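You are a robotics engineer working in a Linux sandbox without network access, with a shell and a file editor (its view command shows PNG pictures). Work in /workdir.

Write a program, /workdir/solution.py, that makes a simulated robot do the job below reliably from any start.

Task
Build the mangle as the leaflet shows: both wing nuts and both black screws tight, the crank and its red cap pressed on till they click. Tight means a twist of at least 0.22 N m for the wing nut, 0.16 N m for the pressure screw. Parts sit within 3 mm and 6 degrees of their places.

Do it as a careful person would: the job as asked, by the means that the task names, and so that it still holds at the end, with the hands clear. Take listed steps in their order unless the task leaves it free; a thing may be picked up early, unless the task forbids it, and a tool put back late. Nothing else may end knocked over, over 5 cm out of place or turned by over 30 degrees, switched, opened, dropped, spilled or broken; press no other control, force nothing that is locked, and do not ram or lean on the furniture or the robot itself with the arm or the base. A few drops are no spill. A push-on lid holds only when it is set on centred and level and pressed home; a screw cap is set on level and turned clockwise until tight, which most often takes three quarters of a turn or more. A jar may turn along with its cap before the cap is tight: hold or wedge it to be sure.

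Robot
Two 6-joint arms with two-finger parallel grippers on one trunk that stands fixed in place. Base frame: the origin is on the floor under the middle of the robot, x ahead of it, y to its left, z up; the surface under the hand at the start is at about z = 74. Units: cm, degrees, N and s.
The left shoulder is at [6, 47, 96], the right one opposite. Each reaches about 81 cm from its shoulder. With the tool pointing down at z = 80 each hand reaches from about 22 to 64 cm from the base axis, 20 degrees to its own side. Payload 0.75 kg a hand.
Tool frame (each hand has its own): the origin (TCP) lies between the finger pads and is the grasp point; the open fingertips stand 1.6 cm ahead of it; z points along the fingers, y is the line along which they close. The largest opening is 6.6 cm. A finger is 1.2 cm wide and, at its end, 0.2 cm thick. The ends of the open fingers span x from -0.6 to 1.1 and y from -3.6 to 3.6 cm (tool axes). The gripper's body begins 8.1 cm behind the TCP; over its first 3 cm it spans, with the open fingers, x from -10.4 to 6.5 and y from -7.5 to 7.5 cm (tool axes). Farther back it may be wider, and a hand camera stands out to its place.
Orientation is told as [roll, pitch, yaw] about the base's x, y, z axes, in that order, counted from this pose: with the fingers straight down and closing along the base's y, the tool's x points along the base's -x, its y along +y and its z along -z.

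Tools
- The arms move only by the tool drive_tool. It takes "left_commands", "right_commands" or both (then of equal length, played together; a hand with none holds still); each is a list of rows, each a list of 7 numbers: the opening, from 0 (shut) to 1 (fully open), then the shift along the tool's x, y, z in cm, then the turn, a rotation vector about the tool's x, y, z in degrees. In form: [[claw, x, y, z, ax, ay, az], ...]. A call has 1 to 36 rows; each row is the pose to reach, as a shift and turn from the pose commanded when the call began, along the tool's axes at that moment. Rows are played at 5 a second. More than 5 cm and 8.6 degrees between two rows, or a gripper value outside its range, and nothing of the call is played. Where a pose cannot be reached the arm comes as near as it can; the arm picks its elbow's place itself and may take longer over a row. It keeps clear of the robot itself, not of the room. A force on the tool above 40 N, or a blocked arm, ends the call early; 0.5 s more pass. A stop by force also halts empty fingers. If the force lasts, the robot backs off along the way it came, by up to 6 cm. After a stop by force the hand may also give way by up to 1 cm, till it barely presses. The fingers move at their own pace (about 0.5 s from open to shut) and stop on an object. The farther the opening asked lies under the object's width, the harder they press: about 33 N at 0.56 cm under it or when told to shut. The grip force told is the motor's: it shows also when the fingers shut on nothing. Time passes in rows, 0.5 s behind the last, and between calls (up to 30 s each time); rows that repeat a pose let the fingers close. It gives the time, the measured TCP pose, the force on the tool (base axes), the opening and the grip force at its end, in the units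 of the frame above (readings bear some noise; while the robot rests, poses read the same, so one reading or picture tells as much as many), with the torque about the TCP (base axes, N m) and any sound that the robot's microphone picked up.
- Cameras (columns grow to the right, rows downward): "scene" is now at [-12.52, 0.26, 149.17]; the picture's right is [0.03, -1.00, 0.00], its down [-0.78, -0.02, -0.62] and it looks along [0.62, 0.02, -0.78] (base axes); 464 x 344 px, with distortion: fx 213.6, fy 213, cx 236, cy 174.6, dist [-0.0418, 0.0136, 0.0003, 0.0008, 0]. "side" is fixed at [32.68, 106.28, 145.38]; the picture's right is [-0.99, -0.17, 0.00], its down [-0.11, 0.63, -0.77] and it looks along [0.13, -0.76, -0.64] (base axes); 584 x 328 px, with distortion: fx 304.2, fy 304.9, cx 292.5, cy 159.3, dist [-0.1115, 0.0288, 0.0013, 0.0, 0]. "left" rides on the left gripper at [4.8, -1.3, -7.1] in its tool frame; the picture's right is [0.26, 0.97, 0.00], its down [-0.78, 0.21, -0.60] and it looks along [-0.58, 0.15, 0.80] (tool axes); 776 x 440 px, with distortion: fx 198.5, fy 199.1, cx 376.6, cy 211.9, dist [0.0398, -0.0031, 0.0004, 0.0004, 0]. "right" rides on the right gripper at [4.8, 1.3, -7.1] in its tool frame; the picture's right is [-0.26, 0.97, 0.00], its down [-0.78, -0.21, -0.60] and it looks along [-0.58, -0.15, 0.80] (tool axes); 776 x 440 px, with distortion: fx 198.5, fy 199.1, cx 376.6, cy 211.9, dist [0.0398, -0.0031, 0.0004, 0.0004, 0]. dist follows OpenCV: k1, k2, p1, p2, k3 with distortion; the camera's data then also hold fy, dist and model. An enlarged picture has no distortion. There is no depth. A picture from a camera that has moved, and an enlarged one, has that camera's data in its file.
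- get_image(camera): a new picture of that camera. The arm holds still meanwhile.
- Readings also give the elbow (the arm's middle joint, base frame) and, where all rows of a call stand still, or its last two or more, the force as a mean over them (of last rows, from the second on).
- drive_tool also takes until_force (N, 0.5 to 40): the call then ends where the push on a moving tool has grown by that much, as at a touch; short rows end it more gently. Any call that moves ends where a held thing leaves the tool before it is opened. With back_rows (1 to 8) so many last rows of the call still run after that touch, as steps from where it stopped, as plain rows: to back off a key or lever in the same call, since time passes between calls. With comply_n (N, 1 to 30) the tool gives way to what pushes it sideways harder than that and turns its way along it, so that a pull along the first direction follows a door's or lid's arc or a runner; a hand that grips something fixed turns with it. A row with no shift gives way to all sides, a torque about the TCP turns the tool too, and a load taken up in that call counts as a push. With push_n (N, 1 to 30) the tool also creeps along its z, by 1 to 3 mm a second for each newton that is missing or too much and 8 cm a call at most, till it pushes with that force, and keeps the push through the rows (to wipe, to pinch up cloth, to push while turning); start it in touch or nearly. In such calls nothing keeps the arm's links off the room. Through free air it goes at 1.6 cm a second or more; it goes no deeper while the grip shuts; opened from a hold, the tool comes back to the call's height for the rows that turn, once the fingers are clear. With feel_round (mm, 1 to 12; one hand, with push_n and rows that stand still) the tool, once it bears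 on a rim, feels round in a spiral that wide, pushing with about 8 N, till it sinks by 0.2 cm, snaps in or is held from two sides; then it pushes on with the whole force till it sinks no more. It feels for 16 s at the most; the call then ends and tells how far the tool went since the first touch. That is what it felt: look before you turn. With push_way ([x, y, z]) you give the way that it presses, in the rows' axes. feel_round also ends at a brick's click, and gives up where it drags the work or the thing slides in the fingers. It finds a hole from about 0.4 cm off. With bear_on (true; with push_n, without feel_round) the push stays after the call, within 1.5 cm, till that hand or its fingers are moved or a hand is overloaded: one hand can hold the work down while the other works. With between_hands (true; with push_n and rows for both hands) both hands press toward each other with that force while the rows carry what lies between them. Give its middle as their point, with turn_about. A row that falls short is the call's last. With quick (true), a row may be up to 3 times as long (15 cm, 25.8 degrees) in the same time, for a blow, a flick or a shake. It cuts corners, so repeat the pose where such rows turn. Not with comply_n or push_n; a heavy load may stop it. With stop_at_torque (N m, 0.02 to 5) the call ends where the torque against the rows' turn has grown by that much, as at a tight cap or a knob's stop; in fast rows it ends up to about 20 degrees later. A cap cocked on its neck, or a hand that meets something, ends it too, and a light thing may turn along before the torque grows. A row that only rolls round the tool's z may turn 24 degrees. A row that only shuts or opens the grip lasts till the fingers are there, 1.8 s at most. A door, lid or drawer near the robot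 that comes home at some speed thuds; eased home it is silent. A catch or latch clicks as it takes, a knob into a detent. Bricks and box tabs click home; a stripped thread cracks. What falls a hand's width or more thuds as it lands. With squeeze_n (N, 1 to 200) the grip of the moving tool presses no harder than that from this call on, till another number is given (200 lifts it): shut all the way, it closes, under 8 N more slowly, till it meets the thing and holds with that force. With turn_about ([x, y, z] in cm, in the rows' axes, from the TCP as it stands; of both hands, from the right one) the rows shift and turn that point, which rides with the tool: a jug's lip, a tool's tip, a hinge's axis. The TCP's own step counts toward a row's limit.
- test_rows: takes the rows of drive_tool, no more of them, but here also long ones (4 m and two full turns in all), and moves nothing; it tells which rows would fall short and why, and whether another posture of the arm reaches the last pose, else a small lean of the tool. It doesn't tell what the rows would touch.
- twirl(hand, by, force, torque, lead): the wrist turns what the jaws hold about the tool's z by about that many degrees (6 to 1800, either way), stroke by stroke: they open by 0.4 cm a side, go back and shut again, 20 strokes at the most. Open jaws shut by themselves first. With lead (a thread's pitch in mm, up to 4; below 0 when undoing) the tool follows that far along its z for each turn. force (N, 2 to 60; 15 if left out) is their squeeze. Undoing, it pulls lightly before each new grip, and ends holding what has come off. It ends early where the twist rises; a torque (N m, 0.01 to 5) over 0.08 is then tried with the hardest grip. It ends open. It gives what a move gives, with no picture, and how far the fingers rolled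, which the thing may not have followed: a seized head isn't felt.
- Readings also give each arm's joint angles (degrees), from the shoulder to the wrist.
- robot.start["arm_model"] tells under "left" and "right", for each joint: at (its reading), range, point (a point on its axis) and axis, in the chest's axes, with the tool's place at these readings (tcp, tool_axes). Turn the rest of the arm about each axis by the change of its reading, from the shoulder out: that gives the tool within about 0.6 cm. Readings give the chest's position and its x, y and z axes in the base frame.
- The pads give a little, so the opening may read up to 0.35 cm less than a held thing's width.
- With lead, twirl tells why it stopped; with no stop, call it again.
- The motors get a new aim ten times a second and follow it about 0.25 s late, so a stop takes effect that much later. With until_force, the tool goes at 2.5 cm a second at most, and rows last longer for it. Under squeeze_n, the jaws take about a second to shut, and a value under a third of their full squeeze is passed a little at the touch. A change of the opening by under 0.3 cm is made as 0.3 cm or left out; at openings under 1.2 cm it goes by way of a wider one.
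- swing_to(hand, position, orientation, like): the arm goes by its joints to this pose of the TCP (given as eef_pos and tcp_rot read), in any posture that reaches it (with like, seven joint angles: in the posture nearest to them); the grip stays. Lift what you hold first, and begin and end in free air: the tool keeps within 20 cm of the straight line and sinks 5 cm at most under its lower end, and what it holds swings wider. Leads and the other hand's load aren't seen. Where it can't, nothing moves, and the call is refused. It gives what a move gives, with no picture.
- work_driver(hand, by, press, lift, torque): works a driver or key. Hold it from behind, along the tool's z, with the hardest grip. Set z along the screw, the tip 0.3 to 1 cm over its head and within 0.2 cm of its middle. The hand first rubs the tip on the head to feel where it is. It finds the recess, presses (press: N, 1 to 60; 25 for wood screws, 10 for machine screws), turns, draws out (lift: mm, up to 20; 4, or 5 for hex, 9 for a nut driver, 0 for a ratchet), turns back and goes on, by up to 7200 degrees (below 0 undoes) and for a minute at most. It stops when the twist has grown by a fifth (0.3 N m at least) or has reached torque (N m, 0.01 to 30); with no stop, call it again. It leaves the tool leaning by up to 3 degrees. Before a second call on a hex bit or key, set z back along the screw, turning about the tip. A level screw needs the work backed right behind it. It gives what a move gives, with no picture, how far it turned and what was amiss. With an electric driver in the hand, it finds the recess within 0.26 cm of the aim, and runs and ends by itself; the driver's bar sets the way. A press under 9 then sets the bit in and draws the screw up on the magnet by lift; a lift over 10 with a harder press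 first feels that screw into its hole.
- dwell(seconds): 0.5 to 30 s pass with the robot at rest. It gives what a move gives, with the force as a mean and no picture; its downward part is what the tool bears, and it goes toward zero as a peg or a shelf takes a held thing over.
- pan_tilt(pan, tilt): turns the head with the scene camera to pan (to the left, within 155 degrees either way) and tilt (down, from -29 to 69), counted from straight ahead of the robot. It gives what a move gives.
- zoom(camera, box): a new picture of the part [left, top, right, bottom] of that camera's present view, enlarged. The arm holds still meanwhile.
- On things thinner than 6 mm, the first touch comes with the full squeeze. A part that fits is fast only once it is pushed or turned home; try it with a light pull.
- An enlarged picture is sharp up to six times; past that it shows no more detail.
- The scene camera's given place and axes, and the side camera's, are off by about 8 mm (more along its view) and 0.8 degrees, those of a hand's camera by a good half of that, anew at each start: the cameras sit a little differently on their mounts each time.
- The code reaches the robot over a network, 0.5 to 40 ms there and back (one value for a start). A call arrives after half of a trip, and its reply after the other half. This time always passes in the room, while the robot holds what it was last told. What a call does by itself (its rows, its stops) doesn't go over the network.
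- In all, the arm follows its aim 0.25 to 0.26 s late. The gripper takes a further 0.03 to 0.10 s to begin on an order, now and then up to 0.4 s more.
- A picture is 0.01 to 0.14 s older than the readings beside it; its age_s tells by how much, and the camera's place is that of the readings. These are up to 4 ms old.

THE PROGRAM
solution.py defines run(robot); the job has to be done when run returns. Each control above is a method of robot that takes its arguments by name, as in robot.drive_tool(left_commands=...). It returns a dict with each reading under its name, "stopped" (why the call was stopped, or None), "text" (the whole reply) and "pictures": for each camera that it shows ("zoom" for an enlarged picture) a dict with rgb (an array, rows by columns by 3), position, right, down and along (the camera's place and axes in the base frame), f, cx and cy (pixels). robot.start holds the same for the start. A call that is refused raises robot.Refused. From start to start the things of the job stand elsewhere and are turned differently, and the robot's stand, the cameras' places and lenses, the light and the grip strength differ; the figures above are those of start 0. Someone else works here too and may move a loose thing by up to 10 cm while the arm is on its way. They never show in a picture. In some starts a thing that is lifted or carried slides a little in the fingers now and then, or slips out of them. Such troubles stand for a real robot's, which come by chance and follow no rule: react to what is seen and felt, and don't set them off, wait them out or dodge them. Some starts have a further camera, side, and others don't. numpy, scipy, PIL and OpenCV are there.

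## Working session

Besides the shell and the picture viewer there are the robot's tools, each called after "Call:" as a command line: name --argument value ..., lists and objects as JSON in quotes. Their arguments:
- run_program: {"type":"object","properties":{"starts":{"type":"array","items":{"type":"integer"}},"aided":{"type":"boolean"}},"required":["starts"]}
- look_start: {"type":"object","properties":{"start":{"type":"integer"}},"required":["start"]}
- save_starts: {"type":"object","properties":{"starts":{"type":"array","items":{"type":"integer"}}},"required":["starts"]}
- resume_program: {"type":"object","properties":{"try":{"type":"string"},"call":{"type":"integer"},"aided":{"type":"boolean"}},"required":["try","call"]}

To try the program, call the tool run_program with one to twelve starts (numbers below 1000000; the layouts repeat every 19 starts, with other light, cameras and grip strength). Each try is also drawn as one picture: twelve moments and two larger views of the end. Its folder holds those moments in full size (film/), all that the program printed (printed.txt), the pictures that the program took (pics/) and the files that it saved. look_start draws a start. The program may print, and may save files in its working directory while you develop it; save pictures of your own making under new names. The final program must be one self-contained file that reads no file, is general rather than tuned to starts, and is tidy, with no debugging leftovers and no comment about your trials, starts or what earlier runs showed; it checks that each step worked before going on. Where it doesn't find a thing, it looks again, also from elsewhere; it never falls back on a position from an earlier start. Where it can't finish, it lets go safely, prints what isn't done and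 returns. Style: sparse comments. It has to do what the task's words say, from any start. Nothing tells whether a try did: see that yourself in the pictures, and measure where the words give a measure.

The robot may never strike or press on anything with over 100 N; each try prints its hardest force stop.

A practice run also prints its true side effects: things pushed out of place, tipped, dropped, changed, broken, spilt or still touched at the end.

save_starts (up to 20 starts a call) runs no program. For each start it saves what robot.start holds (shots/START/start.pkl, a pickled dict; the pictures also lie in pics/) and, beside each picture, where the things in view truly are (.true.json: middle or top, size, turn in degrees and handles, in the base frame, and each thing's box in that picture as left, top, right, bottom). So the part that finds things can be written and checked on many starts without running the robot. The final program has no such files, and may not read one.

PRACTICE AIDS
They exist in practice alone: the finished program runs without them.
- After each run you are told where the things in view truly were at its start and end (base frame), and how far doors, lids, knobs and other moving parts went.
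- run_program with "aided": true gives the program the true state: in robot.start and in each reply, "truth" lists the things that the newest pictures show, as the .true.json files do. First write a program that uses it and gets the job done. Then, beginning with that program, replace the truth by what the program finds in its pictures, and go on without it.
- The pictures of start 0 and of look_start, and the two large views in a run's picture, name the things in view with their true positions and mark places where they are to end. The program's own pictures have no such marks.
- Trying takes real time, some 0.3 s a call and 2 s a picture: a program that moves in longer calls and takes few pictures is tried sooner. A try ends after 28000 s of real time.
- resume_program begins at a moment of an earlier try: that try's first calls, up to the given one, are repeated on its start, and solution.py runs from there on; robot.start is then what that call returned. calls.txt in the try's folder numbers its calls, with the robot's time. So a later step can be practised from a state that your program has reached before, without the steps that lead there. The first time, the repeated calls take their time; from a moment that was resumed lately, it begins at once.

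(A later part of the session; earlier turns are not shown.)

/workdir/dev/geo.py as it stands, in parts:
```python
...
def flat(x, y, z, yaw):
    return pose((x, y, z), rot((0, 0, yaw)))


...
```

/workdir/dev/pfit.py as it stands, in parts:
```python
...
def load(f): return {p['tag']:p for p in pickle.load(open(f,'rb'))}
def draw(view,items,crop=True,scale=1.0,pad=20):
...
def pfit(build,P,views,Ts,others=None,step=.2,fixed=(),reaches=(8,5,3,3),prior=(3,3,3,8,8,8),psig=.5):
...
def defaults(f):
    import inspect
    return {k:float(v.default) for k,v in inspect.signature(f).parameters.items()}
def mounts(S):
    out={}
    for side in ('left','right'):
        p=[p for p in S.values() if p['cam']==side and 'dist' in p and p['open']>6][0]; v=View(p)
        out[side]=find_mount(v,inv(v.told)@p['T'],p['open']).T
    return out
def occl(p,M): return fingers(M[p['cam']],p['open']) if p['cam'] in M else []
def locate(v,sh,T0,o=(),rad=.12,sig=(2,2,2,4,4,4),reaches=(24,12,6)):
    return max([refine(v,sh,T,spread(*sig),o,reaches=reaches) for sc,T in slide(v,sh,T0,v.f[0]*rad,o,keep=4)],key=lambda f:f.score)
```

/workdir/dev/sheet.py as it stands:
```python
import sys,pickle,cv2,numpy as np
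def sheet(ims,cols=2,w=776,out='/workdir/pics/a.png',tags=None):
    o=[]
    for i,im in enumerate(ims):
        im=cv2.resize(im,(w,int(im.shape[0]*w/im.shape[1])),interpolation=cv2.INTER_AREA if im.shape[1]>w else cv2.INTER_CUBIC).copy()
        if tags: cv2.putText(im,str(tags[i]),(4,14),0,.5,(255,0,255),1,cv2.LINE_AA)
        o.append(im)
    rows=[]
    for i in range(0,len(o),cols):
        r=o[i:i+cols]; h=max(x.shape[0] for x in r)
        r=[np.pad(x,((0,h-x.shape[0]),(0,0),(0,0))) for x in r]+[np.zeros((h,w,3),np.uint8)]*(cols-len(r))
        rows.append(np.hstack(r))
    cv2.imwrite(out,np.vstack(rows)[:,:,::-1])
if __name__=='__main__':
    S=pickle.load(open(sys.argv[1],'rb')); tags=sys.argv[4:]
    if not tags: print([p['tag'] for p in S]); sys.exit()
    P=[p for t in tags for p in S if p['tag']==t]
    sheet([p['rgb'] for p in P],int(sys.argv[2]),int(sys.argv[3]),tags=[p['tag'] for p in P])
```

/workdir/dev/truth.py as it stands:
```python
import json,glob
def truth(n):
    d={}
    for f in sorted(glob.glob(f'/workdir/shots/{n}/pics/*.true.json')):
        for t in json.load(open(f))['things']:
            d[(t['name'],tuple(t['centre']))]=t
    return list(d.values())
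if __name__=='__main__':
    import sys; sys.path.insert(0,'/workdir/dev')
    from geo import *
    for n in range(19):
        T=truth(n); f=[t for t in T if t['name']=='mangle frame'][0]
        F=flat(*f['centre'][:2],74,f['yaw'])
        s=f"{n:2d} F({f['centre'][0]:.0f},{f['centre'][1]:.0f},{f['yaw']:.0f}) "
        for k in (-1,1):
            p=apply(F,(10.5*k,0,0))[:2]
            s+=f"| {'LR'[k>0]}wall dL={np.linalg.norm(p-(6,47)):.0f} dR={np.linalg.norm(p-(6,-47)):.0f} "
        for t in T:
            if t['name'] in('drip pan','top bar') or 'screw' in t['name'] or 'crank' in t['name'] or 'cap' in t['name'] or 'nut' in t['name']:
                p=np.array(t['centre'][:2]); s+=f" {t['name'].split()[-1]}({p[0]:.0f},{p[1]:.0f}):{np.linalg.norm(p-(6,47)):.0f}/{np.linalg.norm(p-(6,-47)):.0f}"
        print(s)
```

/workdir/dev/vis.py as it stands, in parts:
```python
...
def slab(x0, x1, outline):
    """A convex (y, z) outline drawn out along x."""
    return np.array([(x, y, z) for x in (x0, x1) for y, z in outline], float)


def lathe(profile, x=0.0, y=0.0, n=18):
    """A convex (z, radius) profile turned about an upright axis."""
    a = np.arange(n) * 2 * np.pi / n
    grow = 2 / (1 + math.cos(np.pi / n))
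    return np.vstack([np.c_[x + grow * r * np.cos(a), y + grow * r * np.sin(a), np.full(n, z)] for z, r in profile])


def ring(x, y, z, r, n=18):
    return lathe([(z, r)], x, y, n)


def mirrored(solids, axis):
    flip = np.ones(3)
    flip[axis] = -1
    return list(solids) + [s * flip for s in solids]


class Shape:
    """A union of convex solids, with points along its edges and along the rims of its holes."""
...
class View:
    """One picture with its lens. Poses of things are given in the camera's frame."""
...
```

View /workdir/pics/a.png

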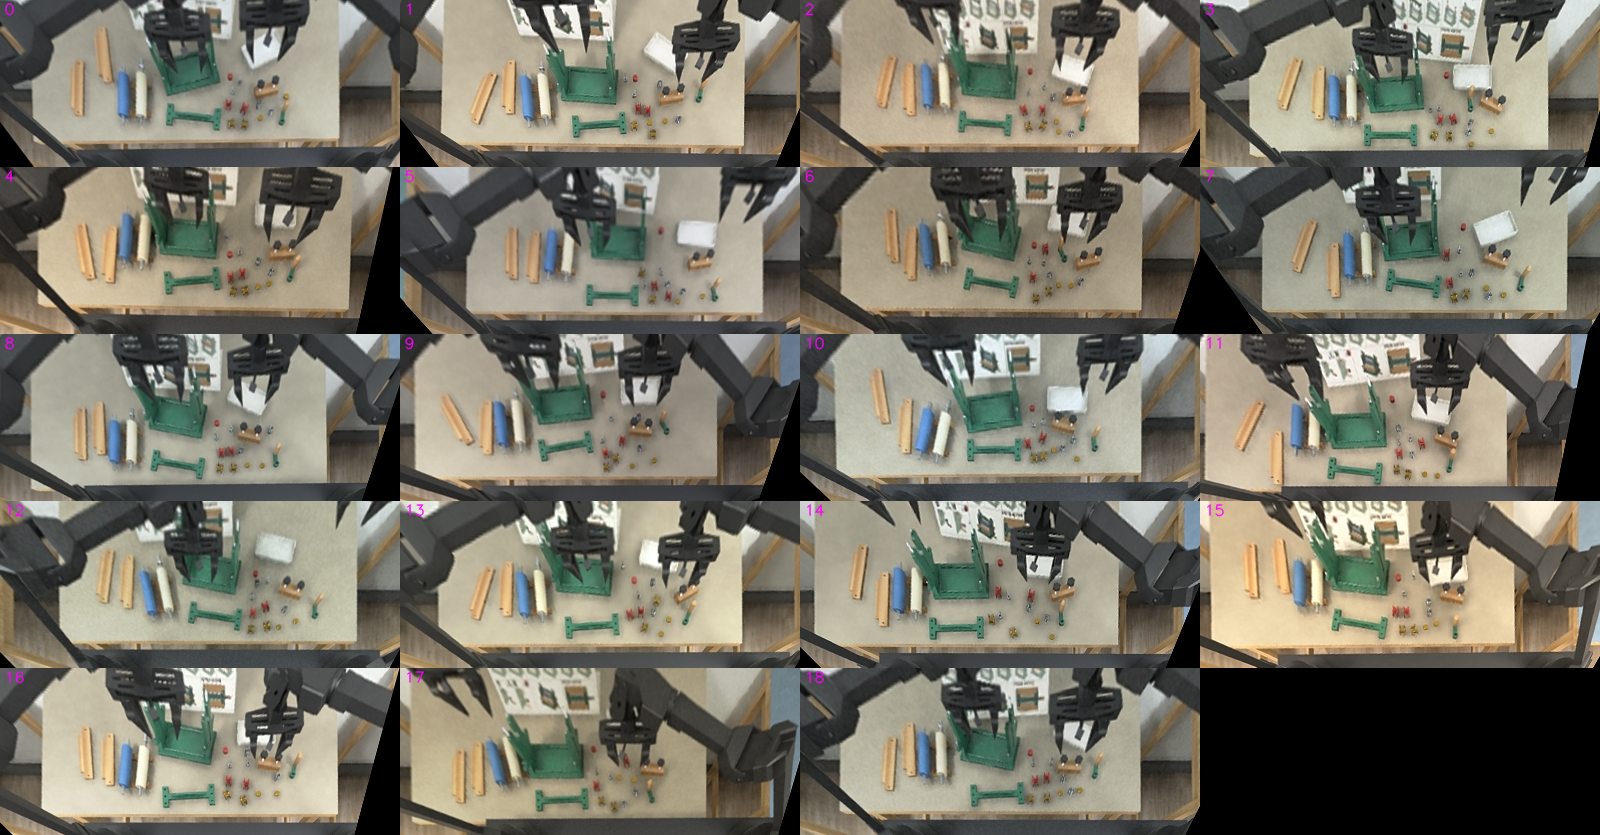

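```bash
cd /workdir && python3 dev/sheet.py runs/008_start3/shots.pkl 1 1 && python3 -c "
import pickle
for p in pickle.load(open('runs/008_start3/shots.pkl','rb')):
    if 'full' not in p['tag']: print(p['tag'],p['cam'],p['rgb'].shape,round(p['f']),[round(v,1) for v in p['position']],[round(v,2) for v in p['along']])
" && python3 dev/sheet.py runs/008_start3/shots.pkl 2 800 pr0 pr1 pr2 pr3
```

```text
['f_sc_full', 'f_sc', 'f_sd_full', 'f_sd', 'fl0_full', 'fl0', 'fl1_full', 'fl1', 'fl2_full', 'fl2', 'fl3_full', 'fl3', 'fl4_full', 'fl4', 'pl0_full', 'pl0', 'pl1_full', 'pl1', 'pl2_full', 'pl2', 'pl3_full', 'pl3', 'pl4_full', 'pl4', 'pl5_full', 'pl5', 'fr0_full', 'fr0', 'fr1_full', 'fr1', 'pr0_full', 'pr0', 'pr1_full', 'pr1', 'pr2_full', 'pr2', 'pr3_full', 'pr3', 'pr4_full', 'pr4', 'pr5_full', 'pr5', 'pr6_full', 'pr6', 'pr7_full', 'pr7']
f_sc scene (512, 512, 3) 1328 [np.float64(-13.5), np.float64(1.7), np.float64(148.2)] [np.float64(0.51), np.float64(0.12), np.float64(-0.85)]
f_sd side (512, 512, 3) 2446 [np.float64(50.4), np.float64(-92.8), np.float64(177.8)] [np.float64(-0.13), np.float64(0.7), np.float64(-0.7)]
fl0 left (782, 782, 3) 695 [np.float64(44.9), np.float64(46.0), np.float64(91.6)] [np.float64(0.22), np.float64(-0.97), np.float64(0.12)]
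fl1 left (798, 798, 3) 695 [np.float64(31.3), np.float64(41.1), np.float64(90.9)] [np.float64(0.65), np.float64(-0.75), np.float64(0.14)]
fl2 left (871, 893, 3) 695 [np.float64(22.4), np.float64(22.5), np.float64(92.9)] [np.float64(1.0), np.float64(-0.09), np.float64(0.03)]
fl3 left (908, 945, 3) 695 [np.float64(36.9), np.float64(15.4), np.float64(106.6)] [np.float64(0.7), np.float64(0.2), np.float64(-0.69)]
fl4 left (835, 835, 3) 695 [np.float64(49.4), np.float64(38.3), np.float64(101.7)] [np.float64(0.05), np.float64(-0.96), np.float64(-0.29)]
pl0 left (903, 1022, 3) 695 [np.float64(24.8), np.float64(45.1), np.float64(92.0)] [np.float64(0.98), np.float64(-0.14), np.float64(-0.17)]
pl1 left (851, 905, 3) 695 [np.float64(41.9), np.float64(62.0), np.float64(94.6)] [np.float64(0.28), np.float64(-0.94), np.float64(-0.21)]
pl2 left (975, 1161, 3) 695 [np.float64(44.8), np.float64(40.0), np.float64(99.7)] [np.float64(0.14), np.float64(-0.47), np.float64(-0.87)]
pl3 left (927, 1050, 3) 695 [np.float64(47.9), np.float64(51.8), np.float64(99.6)] [np.float64(0.12), np.float64(0.58), np.float64(-0.8)]
pl4 left (885, 976, 3) 695 [np.float64(23.7), np.float64(36.0), np.float64(87.9)] [np.float64(0.42), np.float64(-0.89), np.float64(-0.17)]
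pl5 left (847, 904, 3) 695 [np.float64(21.8), np.float64(18.2), np.float64(98.0)] [np.float64(0.65), np.float64(0.22), np.float64(-0.73)]
fr0 right (779, 779, 3) 695 [np.float64(49.2), np.float64(-14.0), np.float64(90.5)] [np.float64(0.08), np.float64(0.99), np.float64(0.14)]
fr1 right (785, 785, 3) 695 [np.float64(35.2), np.float64(-11.2), np.float64(91.9)] [np.float64(0.55), np.float64(0.83), np.float64(0.1)]
pr0 right (952, 952, 3) 893 [np.float64(30.2), np.float64(-8.2), np.float64(93.7)] [np.float64(0.5), np.float64(0.28), np.float64(-0.82)]
pr1 right (959, 959, 3) 893 [np.float64(28.0), np.float64(-20.1), np.float64(93.8)] [np.float64(0.47), np.float64(-0.16), np.float64(-0.87)]
pr2 right (1086, 1123, 3) 893 [np.float64(37.8), np.float64(-14.1), np.float64(95.6)] [np.float64(0.62), np.float64(-0.15), np.float64(-0.77)]
pr3 right (1174, 1355, 3) 893 [np.float64(15.2), np.float64(-14.1), np.float64(86.9)] [np.float64(0.99), np.float64(-0.04), np.float64(-0.16)]
pr4 right (1030, 1040, 3) 893 [np.float64(32.1), np.float64(-36.2), np.float64(86.0)] [np.float64(0.24), np.float64(0.97), np.float64(-0.06)]
pr5 right (918, 918, 3) 893 [np.float64(39.8), np.float64(-32.2), np.float64(87.8)] [np.float64(0.32), np.float64(0.94), np.float64(-0.08)]
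pr6 right (800, 800, 3) 893 [np.float64(38.0), np.float64(-4.2), np.float64(94.0)] [np.float64(0.64), np.float64(0.09), np.float64(-0.76)]
pr7 right (1018, 1018, 3) 893 [np.float64(43.9), np.float64(-22.0), np.float64(95.7)] [np.float64(0.78), np.float64(0.15), np.float64(-0.61)]
```

View /workdir/pics/a.png

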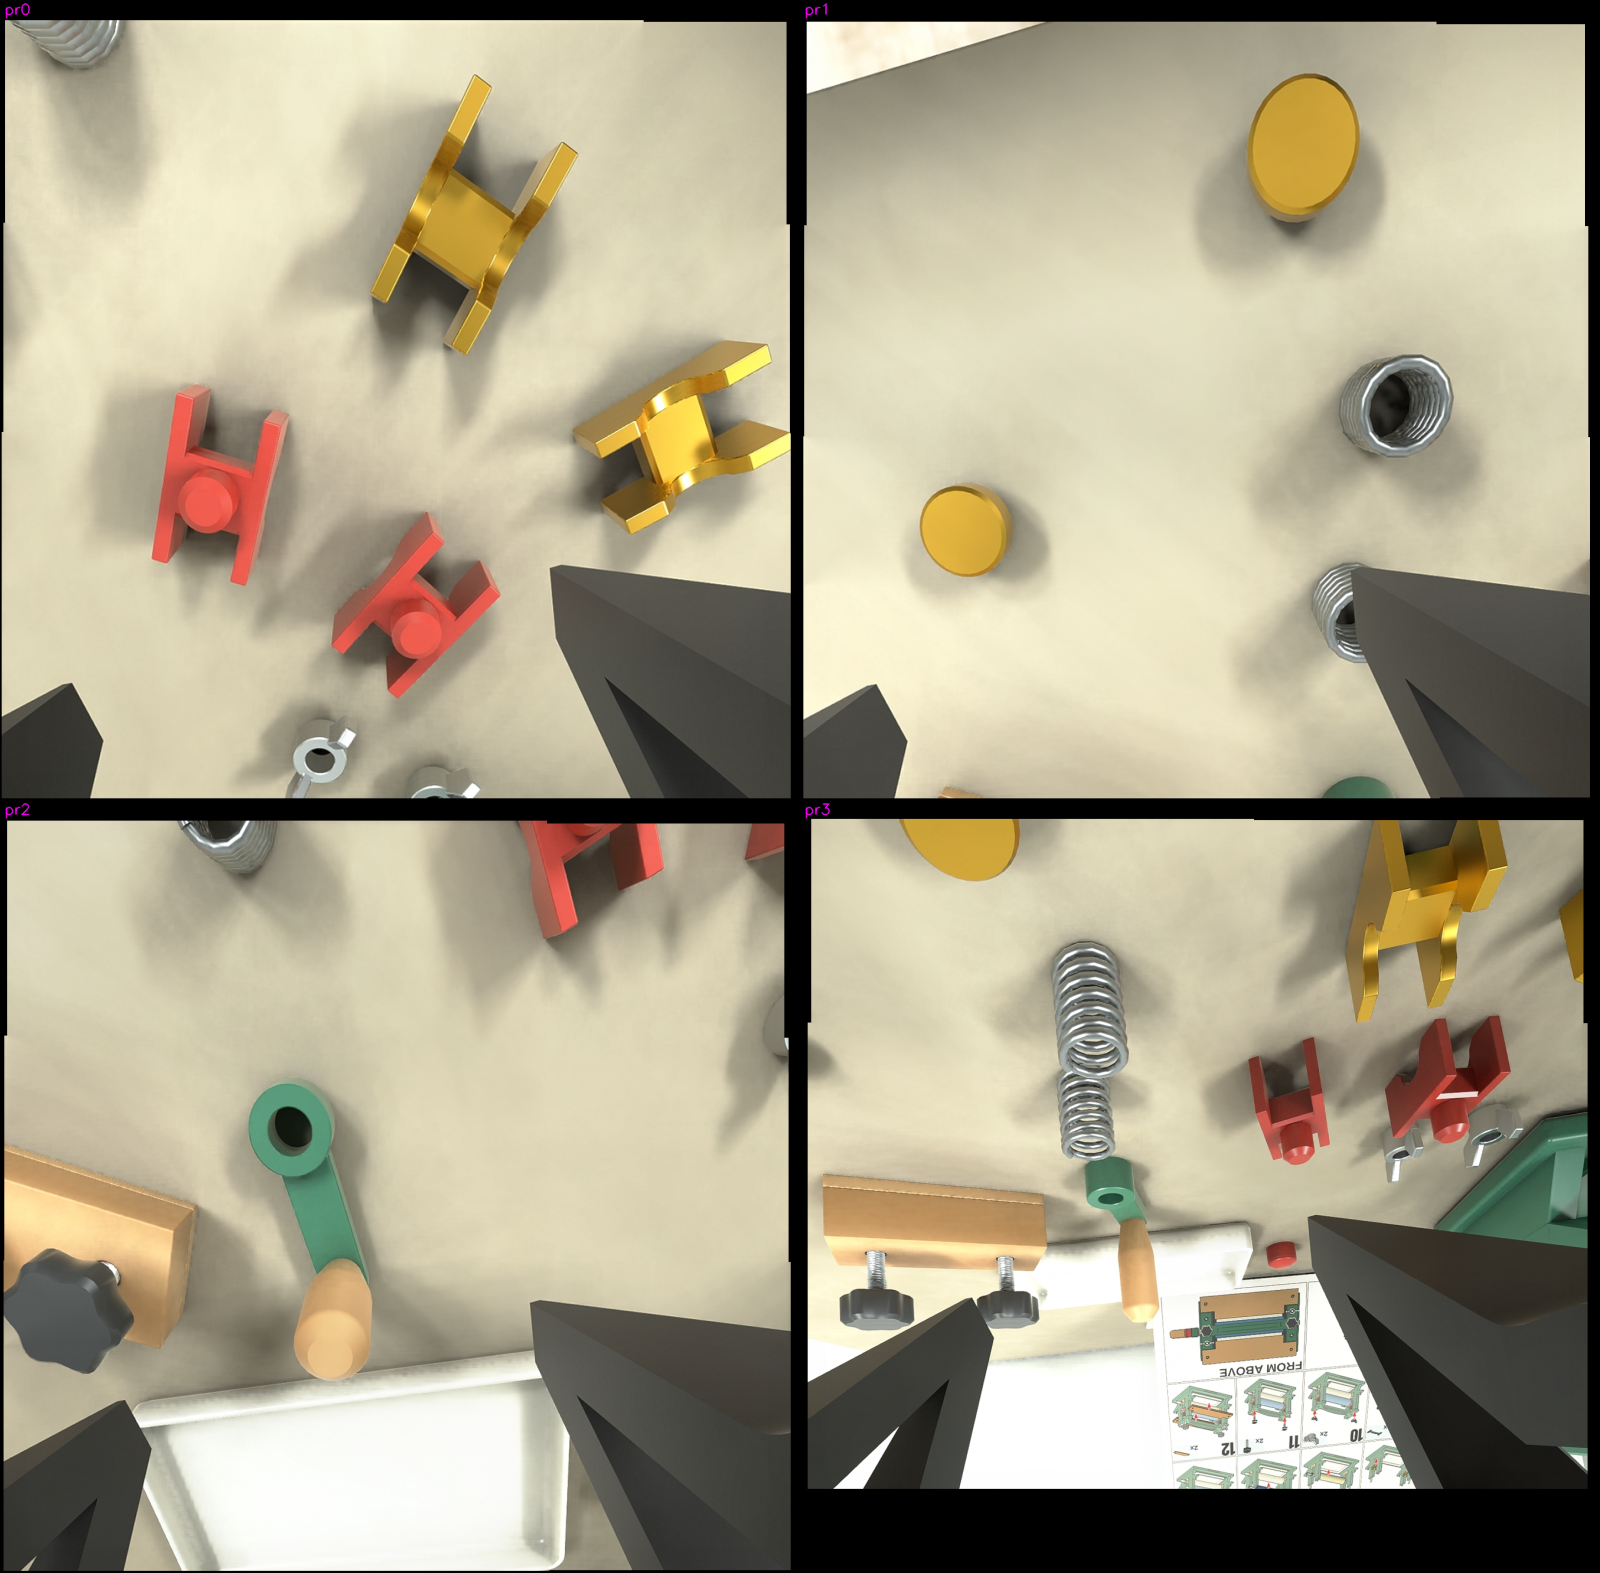

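```bash
cd /workdir && python3 dev/sheet.py runs/008_start3/shots.pkl 3 600 pr4 pr5 pr6 pr7 pl0 pl1 pl2 pl3 pl4
```

```text
(no output)
```

View /workdir/pics/a.png

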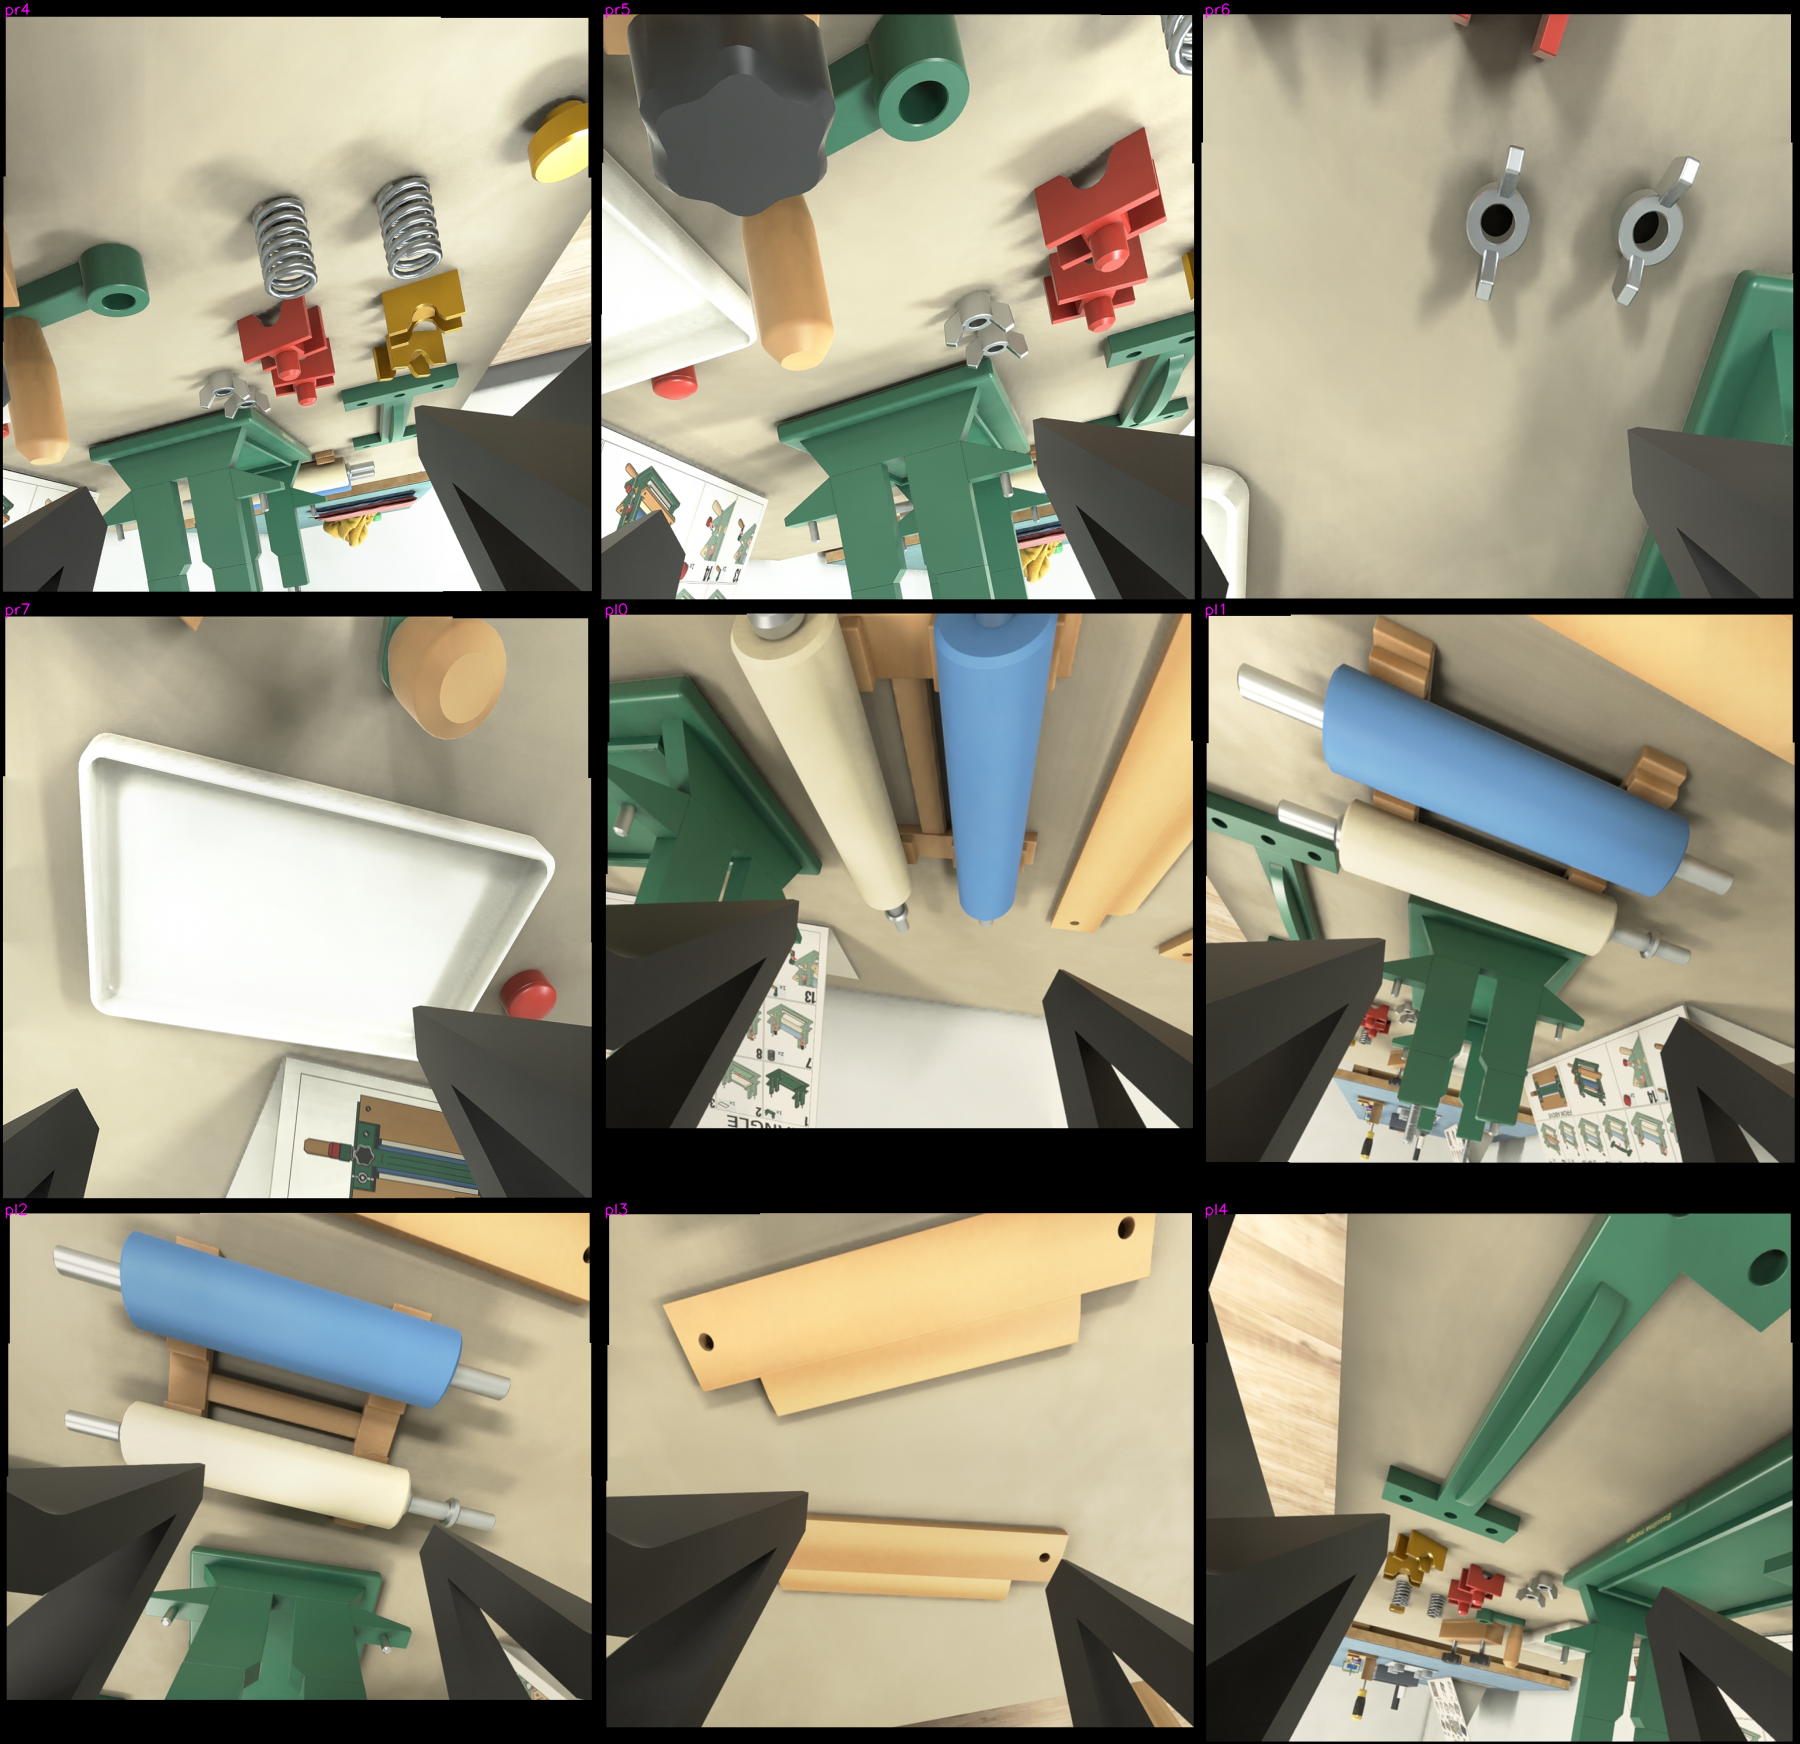

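```bash
cd /workdir && cat > dev/t9.py <<'EOF'
import sys; sys.path.insert(0,'/workdir/dev')
from pfit import *
S=load('/workdir/runs/008_start3/shots.pkl')
def crop(tag,cx,cy,h,ref=600):
    im=S[tag]['rgb']; k=im.shape[1]/ref
    return im[int(max(0,(cy-h)*k)):int((cy+h)*k),int(max(0,(cx-h)*k)):int((cx+h)*k)][::-1,::-1]
ims=[crop('pr4',425,320,65),crop('pr5',495,215,95),crop('pr5',385,330,55),crop('pr4',285,245,65),crop('pr4',545,140,55),crop('pr3',130,460,130,800),crop('pr7',525,390,50),crop('pl1',440,340,70)]
sheet(ims,4,400)
EOF
python3 dev/t9.py
```

```text
(no output)
```

View /workdir/pics/a.png

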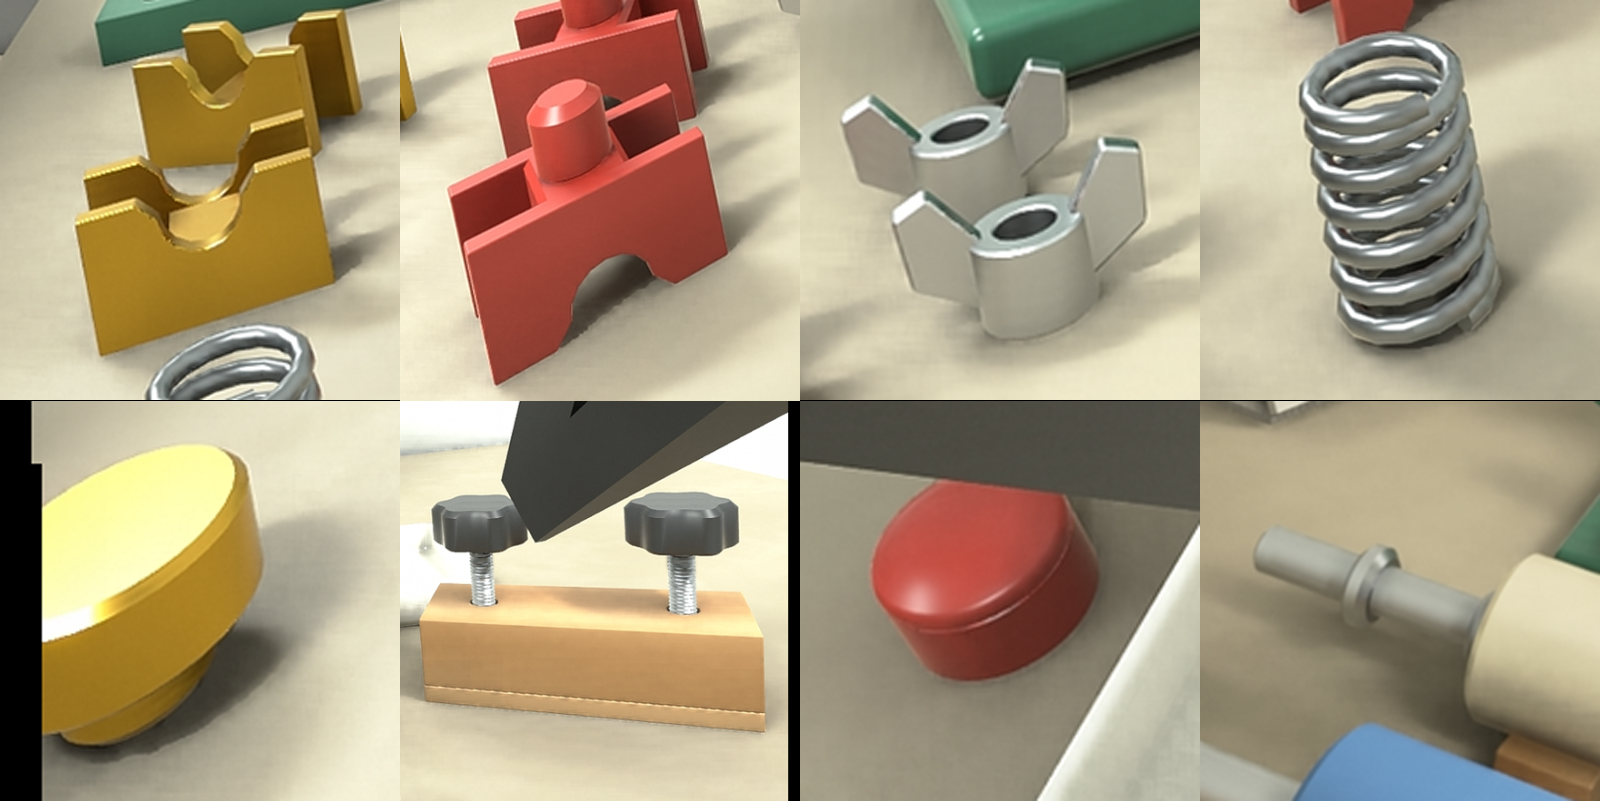

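```bash
cd /workdir && head -30 runs/011_start3/printed.txt; cat dev/t7.py; python3 - <<'EOF'
import pickle
s=pickle.load(open('shots/3/start.pkl','rb'))
print({k:v for k,v in s.items() if k not in('pictures','text','arm_model','truth')})
print(s['arm_model']['left']['range'], s['arm_model']['right']['range'])
import sys; sys.path.insert(0,'dev')
from truth import truth
print([ [t for t in truth(n) if t['name']=='mangle frame'][0]['foot_top_z'][0] for n in range(19)])
EOF
```

```text
zero [0.02 0.03 0.03 0.02 0.04 0.04]
sh 0.03 [0.02 0.03 0.09 0.03 0.15 0.07] [ 0.01 -0.03  0.01  0.02  0.01 -0.04  0.02  0.07 -0.04]
sh 0.1 [0.01 0.43 0.05 0.   0.14 0.01] [0.01 0.48 0.16 0.01 0.17 0.03 0.22 0.01 0.27]
sh 0.3 [0.03 0.88 0.05 0.12 0.15 0.04] [0.18 0.3  0.33 0.24 0.15 0.51 0.18 0.56 0.26]
all 0.03
[[ 0.02 -0.    0.03 -0.04  0.04  0.04  0.01  0.11 -0.02  0.16 -0.  ]
 [ 0.15  0.29  0.06  0.11  0.31 -0.03  0.02 -0.03 -0.03  0.03  0.05]
 [ 0.14  0.07 -0.07  0.07  0.   -0.07  0.    0.    0.07 -0.    0.21]
 [ 0.01  0.04 -0.11 -0.04 -0.12  0.07 -0.01  0.01  0.07 -0.05  0.61]]
all 0.1
[[ 0.18  0.03  0.3   0.05  0.15  0.02  0.09  0.22  0.07  0.16  0.03]
 [ 0.04  0.06  0.31 -0.02  0.12  0.25  0.02  0.37  0.   -0.02  0.05]
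 [ 0.    0.21  0.01  0.21  0.08  0.22 -0.    0.    0.22 -0.    0.06]
 [ 0.17  0.05 -0.02  0.31 -0.03  0.15 -0.02 -0.15  0.59  0.02 -0.12]]
[-0.21  0.   -0.37] [ 1.  -0.8  1.2]
STOP stopped in row 8 (left hand): the force on the tool changed by as much as was asked; the commanded pose now lies on the row's line, as far along as the tool got
time: 58.2
left_eef_pos: [44.44, 15.93, 77.37]
left_tcp_rot: [0.4, 0.2, 4.3]
left_ft_force: [-0.5, 0.0, 1.7]
left_moment: [-0.1, -0.02, -0.05]
left_opening: 6.61
left_finger_force: 0.1
left_joint angles: [39.0, 42.5, 0.0, 81.4, -0.1, 56.5, 43.3]
left_elbow: [25.2, 31.5, 114.11]
right_eef_pos: [24.89, -44.98, 104.61]
right_tcp_rot: [-0.1, 0.8, 0.0]
right_ft_force: [0.4, 0.8, 0.7]
right_moment: [0.03, -0.03, -0.01]
rig
from pfit import *
S=load('/workdir/runs/007_start3/shots.pkl'); M=mounts(S); sh=frame_shape()
D,st=pickle.load(open('cal3.pkl','rb')); F0=flat(47.1,16.1,74,-86)
for side in D:
    ch=Chain(st,side); d=[x for x in D[side] if x['score']>.3]
    def tq(q):
        pts,ax,T=ch.frames(q); cs=[(pts[1]+pts[2])/2,(pts[2]+pts[3])/2,pts[3]+T[:3,2]*9]; ms=[.8,1.0,1.0]; out=np.zeros(6)
        for j in range(6):
            for c,m,l in zip(cs,ms,(1,2,5)):
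                if l>=j: out[j]+=ax[j]@np.cross(c-pts[j],[0,0,-9.8*m])/100
        return out
    for x in d:
        x['q']=ch.inverse(x['T'],x['q']); x['tq']=tq(x['q']); x['qc']=ch.inverse(x['cmd'],x['q']); x['lag']=x['qc']-x['q']
    def pred(p,x):
        q=x['q']+p[:6]+p[6:12]*x['tq']+p[24:30]*np.tanh(x['tq']/.05)+p[30:36]*np.clip(x['lag'],-.3,.3)+p[36:42]*np.sin(np.radians(x['q']))+p[42:48]*np.cos(np.radians(x['q']))
        return inv(ch.forward(q)@twist(p[12:18]))@F0@twist(p[18:24])
    def res(p,use): return np.array([untwist(inv(pred(p*use,x))@x['X']) for x in d])
    def solve(sel):
        use=np.zeros(48)
        for s in sel: use[6*s:6*s+6]=1
        def f(p):
            e=res(p,use); return np.r_[np.concatenate([x['W']@v for x,v in zip(d,e)]),p/2]
        return optimize.least_squares(f,np.zeros(48),loss='soft_l1').x*use,use
    for it in range(2):
        for x in d:
            C=np.linalg.inv(x['info']+np.eye(6)*.01)*9+carry(inv(x['X']))@np.diag([.05,.05,.05,.1,.1,.1])**2@carry(inv(x['X'])).T; x['W']=np.linalg.cholesky(np.linalg.inv(C)).T
        p,use=solve([0,1,2,3]); ch_=[]
        for x in d:
            v=View(S[x['k']]); T=M[side]@pred(p,x); f=refine(v,sh,T,spread(1,1,1,2,2,2),occl(S[x['k']],M),reaches=(6,4,3))
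            ch_.append(f.score-x['score'])
            if f.score>x['score']-.01: x.update(X=inv(M[side])@f.T,score=f.score,info=f.info)
        print(np.sort(ch_)[[0,1,2,-8,-5,-3,-2,-1]])
    for name,sel in (('off',[0,3]),('+flex',[0,1,2,3]),('+lash',[0,1,2,3,4]),('+lag',[0,1,2,3,4,5]),('+sin',[0,1,2,3,4,5,6,7])):
        p,use=solve(sel); e=np.array([untwist(pred(p,x)@inv(x['X'])) for x in d]); print(side,name,1.48*np.median(np.abs(e),0),e.std(0))
        if name in('+flex','+lag'): print(p.reshape(-1,6)[:len(sel)])
    if side=='left':
        for x,ee in zip(d,e):
            if x['k'][:6] in('left15','left40','left45','left20'): print(x['k'],ee,x['lag'])
{'stopped': None, 'time': 0.0, 'left_eef_pos': [32.92, 12.69, 98.24], 'left_tcp_rot': [1.0, 0.8, -0.3], 'left_ft_force': [-0.4, 0.4, -0.2], 'left_moment': [0.0, -0.01, -0.03], 'left_opening': 6.61, 'left_finger_force': 0.1, 'left_joint angles': [51.8, 16.9, 0.0, 82.2, 0.1, 82.2, 51.5], 'left_elbow': [14.91, 35.61, 123.0], 'right_eef_pos': [30.64, -17.62, 106.77], 'right_tcp_rot': [-0.8, 0.6, 0.3], 'right_ft_force': [0.1, -0.3, 0.6], 'right_moment': [-0.01, 0.02, 0.01], 'right_opening': 6.61, 'right_finger_force': 0.0, 'right_joint angles': [50.0, 5.4, 0.0, 81.9, 0.0, 93.8, 49.7], 'right_elbow': [11.59, -40.28, 125.29], 'chest position': [0.01, -0.01, 96.0], 'chest axes': [[1.0, 0.0, 0.0], [0.0, 1.0, 0.0], [0.0, 0.0, 1.0]], 'head pan, tilt': [13.1, 58.7]}
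[[-175.0, 175.0], [-104.0, 70.0], [0.0, 0.0], [2.0, 178.0], [-175.0, 175.0], [-105.0, 126.0], [-175.0, 175.0]] [[-175.0, 175.0], [-104.0, 70.0], [0.0, 0.0], [2.0, 178.0], [-175.0, 175.0], [-105.0, 126.0], [-175.0, 175.0]]
[74.0, 74.0, 74.0, 74.0, 74.0, 74.0, 74.0, 74.0, 74.0, 74.0, 74.0, 74.0, 74.0, 74.0, 74.0, 74.0, 74.0, 74.0, 74.0]
```

```bash
cd /workdir && cat > dev/t10.py <<'EOF'
import sys; sys.path.insert(0,'/workdir/dev')
from pfit import *
S=load('/workdir/runs/008_start3/shots.pkl'); M=mounts(S)
def cheeks(xi,xo,y,h,v,r,zc,zv):
    half=[slab(xi,xo,[(v,h),(y,h),(y,0),(r,0),(r,zv)]),slab(xi,xo,[(r,0),(r,zc),(r*.866,zc-r*.5),(r*.866,0)]),slab(xi,xo,[(r*.866,0),(r*.866,zc-r*.5),(r*.5,zc-r*.866),(r*.5,0)]),slab(xi,xo,[(r*.5,0),(r*.5,zc-r*.866),(0,zc-r),(0,0)])]
    return mirrored(mirrored(half,1),0)
def brass_b(xi=.8,xo=1.2,y=1.9,h=2.2,v=.95,r=.66,zc=1.75,zv=1.85,wy=.75,wz=1.1,w0=.01):
    return cheeks(xi,xo,y,h,v,r,zc,zv)+[box(-xi,xi,-wy,wy,w0,wz)],[]
def red_b(xi=.8,xo=1.2,y=1.9,h=2.2,v=.95,r=.66,zc=1.75,zv=1.85,wy=.75,wz=1.1,pr=.55,pz=3.4,pc=3.15,pt=.38,w0=.01):
    s=[a*(1,1,-1)+(0,0,h) for a in cheeks(xi,xo,y,h,v,r,zc,zv)+[box(-xi,xi,-wy,wy,w0,wz)]]
    return s+[lathe([(h-w0,pr),(pc,pr),(pz,pt)])],[]
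def button_b(r=1.1,h=1.5,c=.1,z=.7,s=.55,sc=.2,st=.4):
    return [lathe([(z,r),(h-c,r),(h,r-c)],n=24),lathe([(0,st),(sc,s),(z,s)])],[]
def spring_b(r=.97,h=2.8,ri=.7,c=.1,hi=2.7):
    return [lathe([(0,r-c),(c,r),(h-c,r),(h,r-c)],n=24)],[ring(0,0,h+.001,ri)]
def nut_b(r=.8,h=1.2,ri=.42,t=.15,x=1.7,z0=.5,z1=1.1,z2=2.0,x2=1.25,x3=.65,xb=1.7):
    w=np.array([(a,b,c) for b in (-t,t) for a,c in ((.7,z0),(xb,z1),(x,z2),(x2,z2),(x3,h))])
    return [lathe([(0,r),(h,r)])]+mirrored([w],0),[ring(0,0,h+.001,ri)]
def show(name,build,T0,tags,fixed=(),step=.08,rad=.12,reaches=(8,5,3,3),P0={},sig=(2,2,2,4,4,4)):
    P={**defaults(build),**P0}; b=build(**P); sh=Shape(b[0],b[1],step); V=[];Ts=[];O=[]
    for T,tt in zip(T0,tags):
        for t in tt.split():
            v=View(S[t]); o=occl(S[t],M); f=locate(v,sh,CAM.get(t,inv(v.told))@T,o,rad if t not in CAM else .05,sig=sig); print(t,round(f.score,2),end='; ')
            V.append(v);Ts.append(f.T);O.append(o)
    print(); print(name,end=': '); P,Ts,sh=pfit(build,P,V,Ts,O,step,fixed,reaches,prior=sig)
    return [draw(v,[(sh,T,o)],'sq',2) for v,T,o in zip(V,Ts,O)],Ts
CAM={}
if __name__=='__main__':
    ims,Ts=show('brass',brass_b,[flat(28.5,-1.1,74,-116),flat(28.2,-7.7,74,-85)],['pr0','pr0 pr3 pr4'],('y',)); A=ims
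    for t,T,W in zip(('pr0','pr3','pr4'),Ts[1:],[flat(28.2,-7.7,74,-85)]*3): CAM[t]=T@inv(W)
    ims,Ts=show('red',red_b,[flat(35.3,-3.8,74,-97),flat(35.5,-9.5,74,-72)],['pr0 pr3','pr0 pr3 pr4 pr5'],('y',)); A+=ims
    CAM['pr5']=Ts[-1]@inv(flat(35.5,-9.5,74,-72))
    pickle.dump(CAM,open('/workdir/dev/cam8.pkl','wb'))
    sheet(A,5,320)
EOF
cd dev && time python3 t10.py
```

```text
pr0 0.73; pr0 0.78; pr3 0.32; pr4 0.73; 
brass: xi=0.79, xo=1.17, h=2.20, v=0.98, r=0.66, zc=1.83, zv=1.85, wy=0.74, wz=1.06, w0=-0.01  firm [0.67 0.69 0.25 0.68]
pr0 0.7; pr3 0.7; pr0 0.65; pr3 0.71; pr4 0.7; pr5 0.72; 
red: xi=0.79, xo=1.18, h=2.18, v=0.98, r=0.67, zc=1.83, zv=1.86, wy=0.75, wz=1.08, pr=0.60, pz=3.42, pc=3.21, pt=0.40, w0=0.09  firm [0.68 0.68 0.65 0.63 0.67 0.69]
real	0m2.386s
user	0m3.140s
sys	0m0.264s
```

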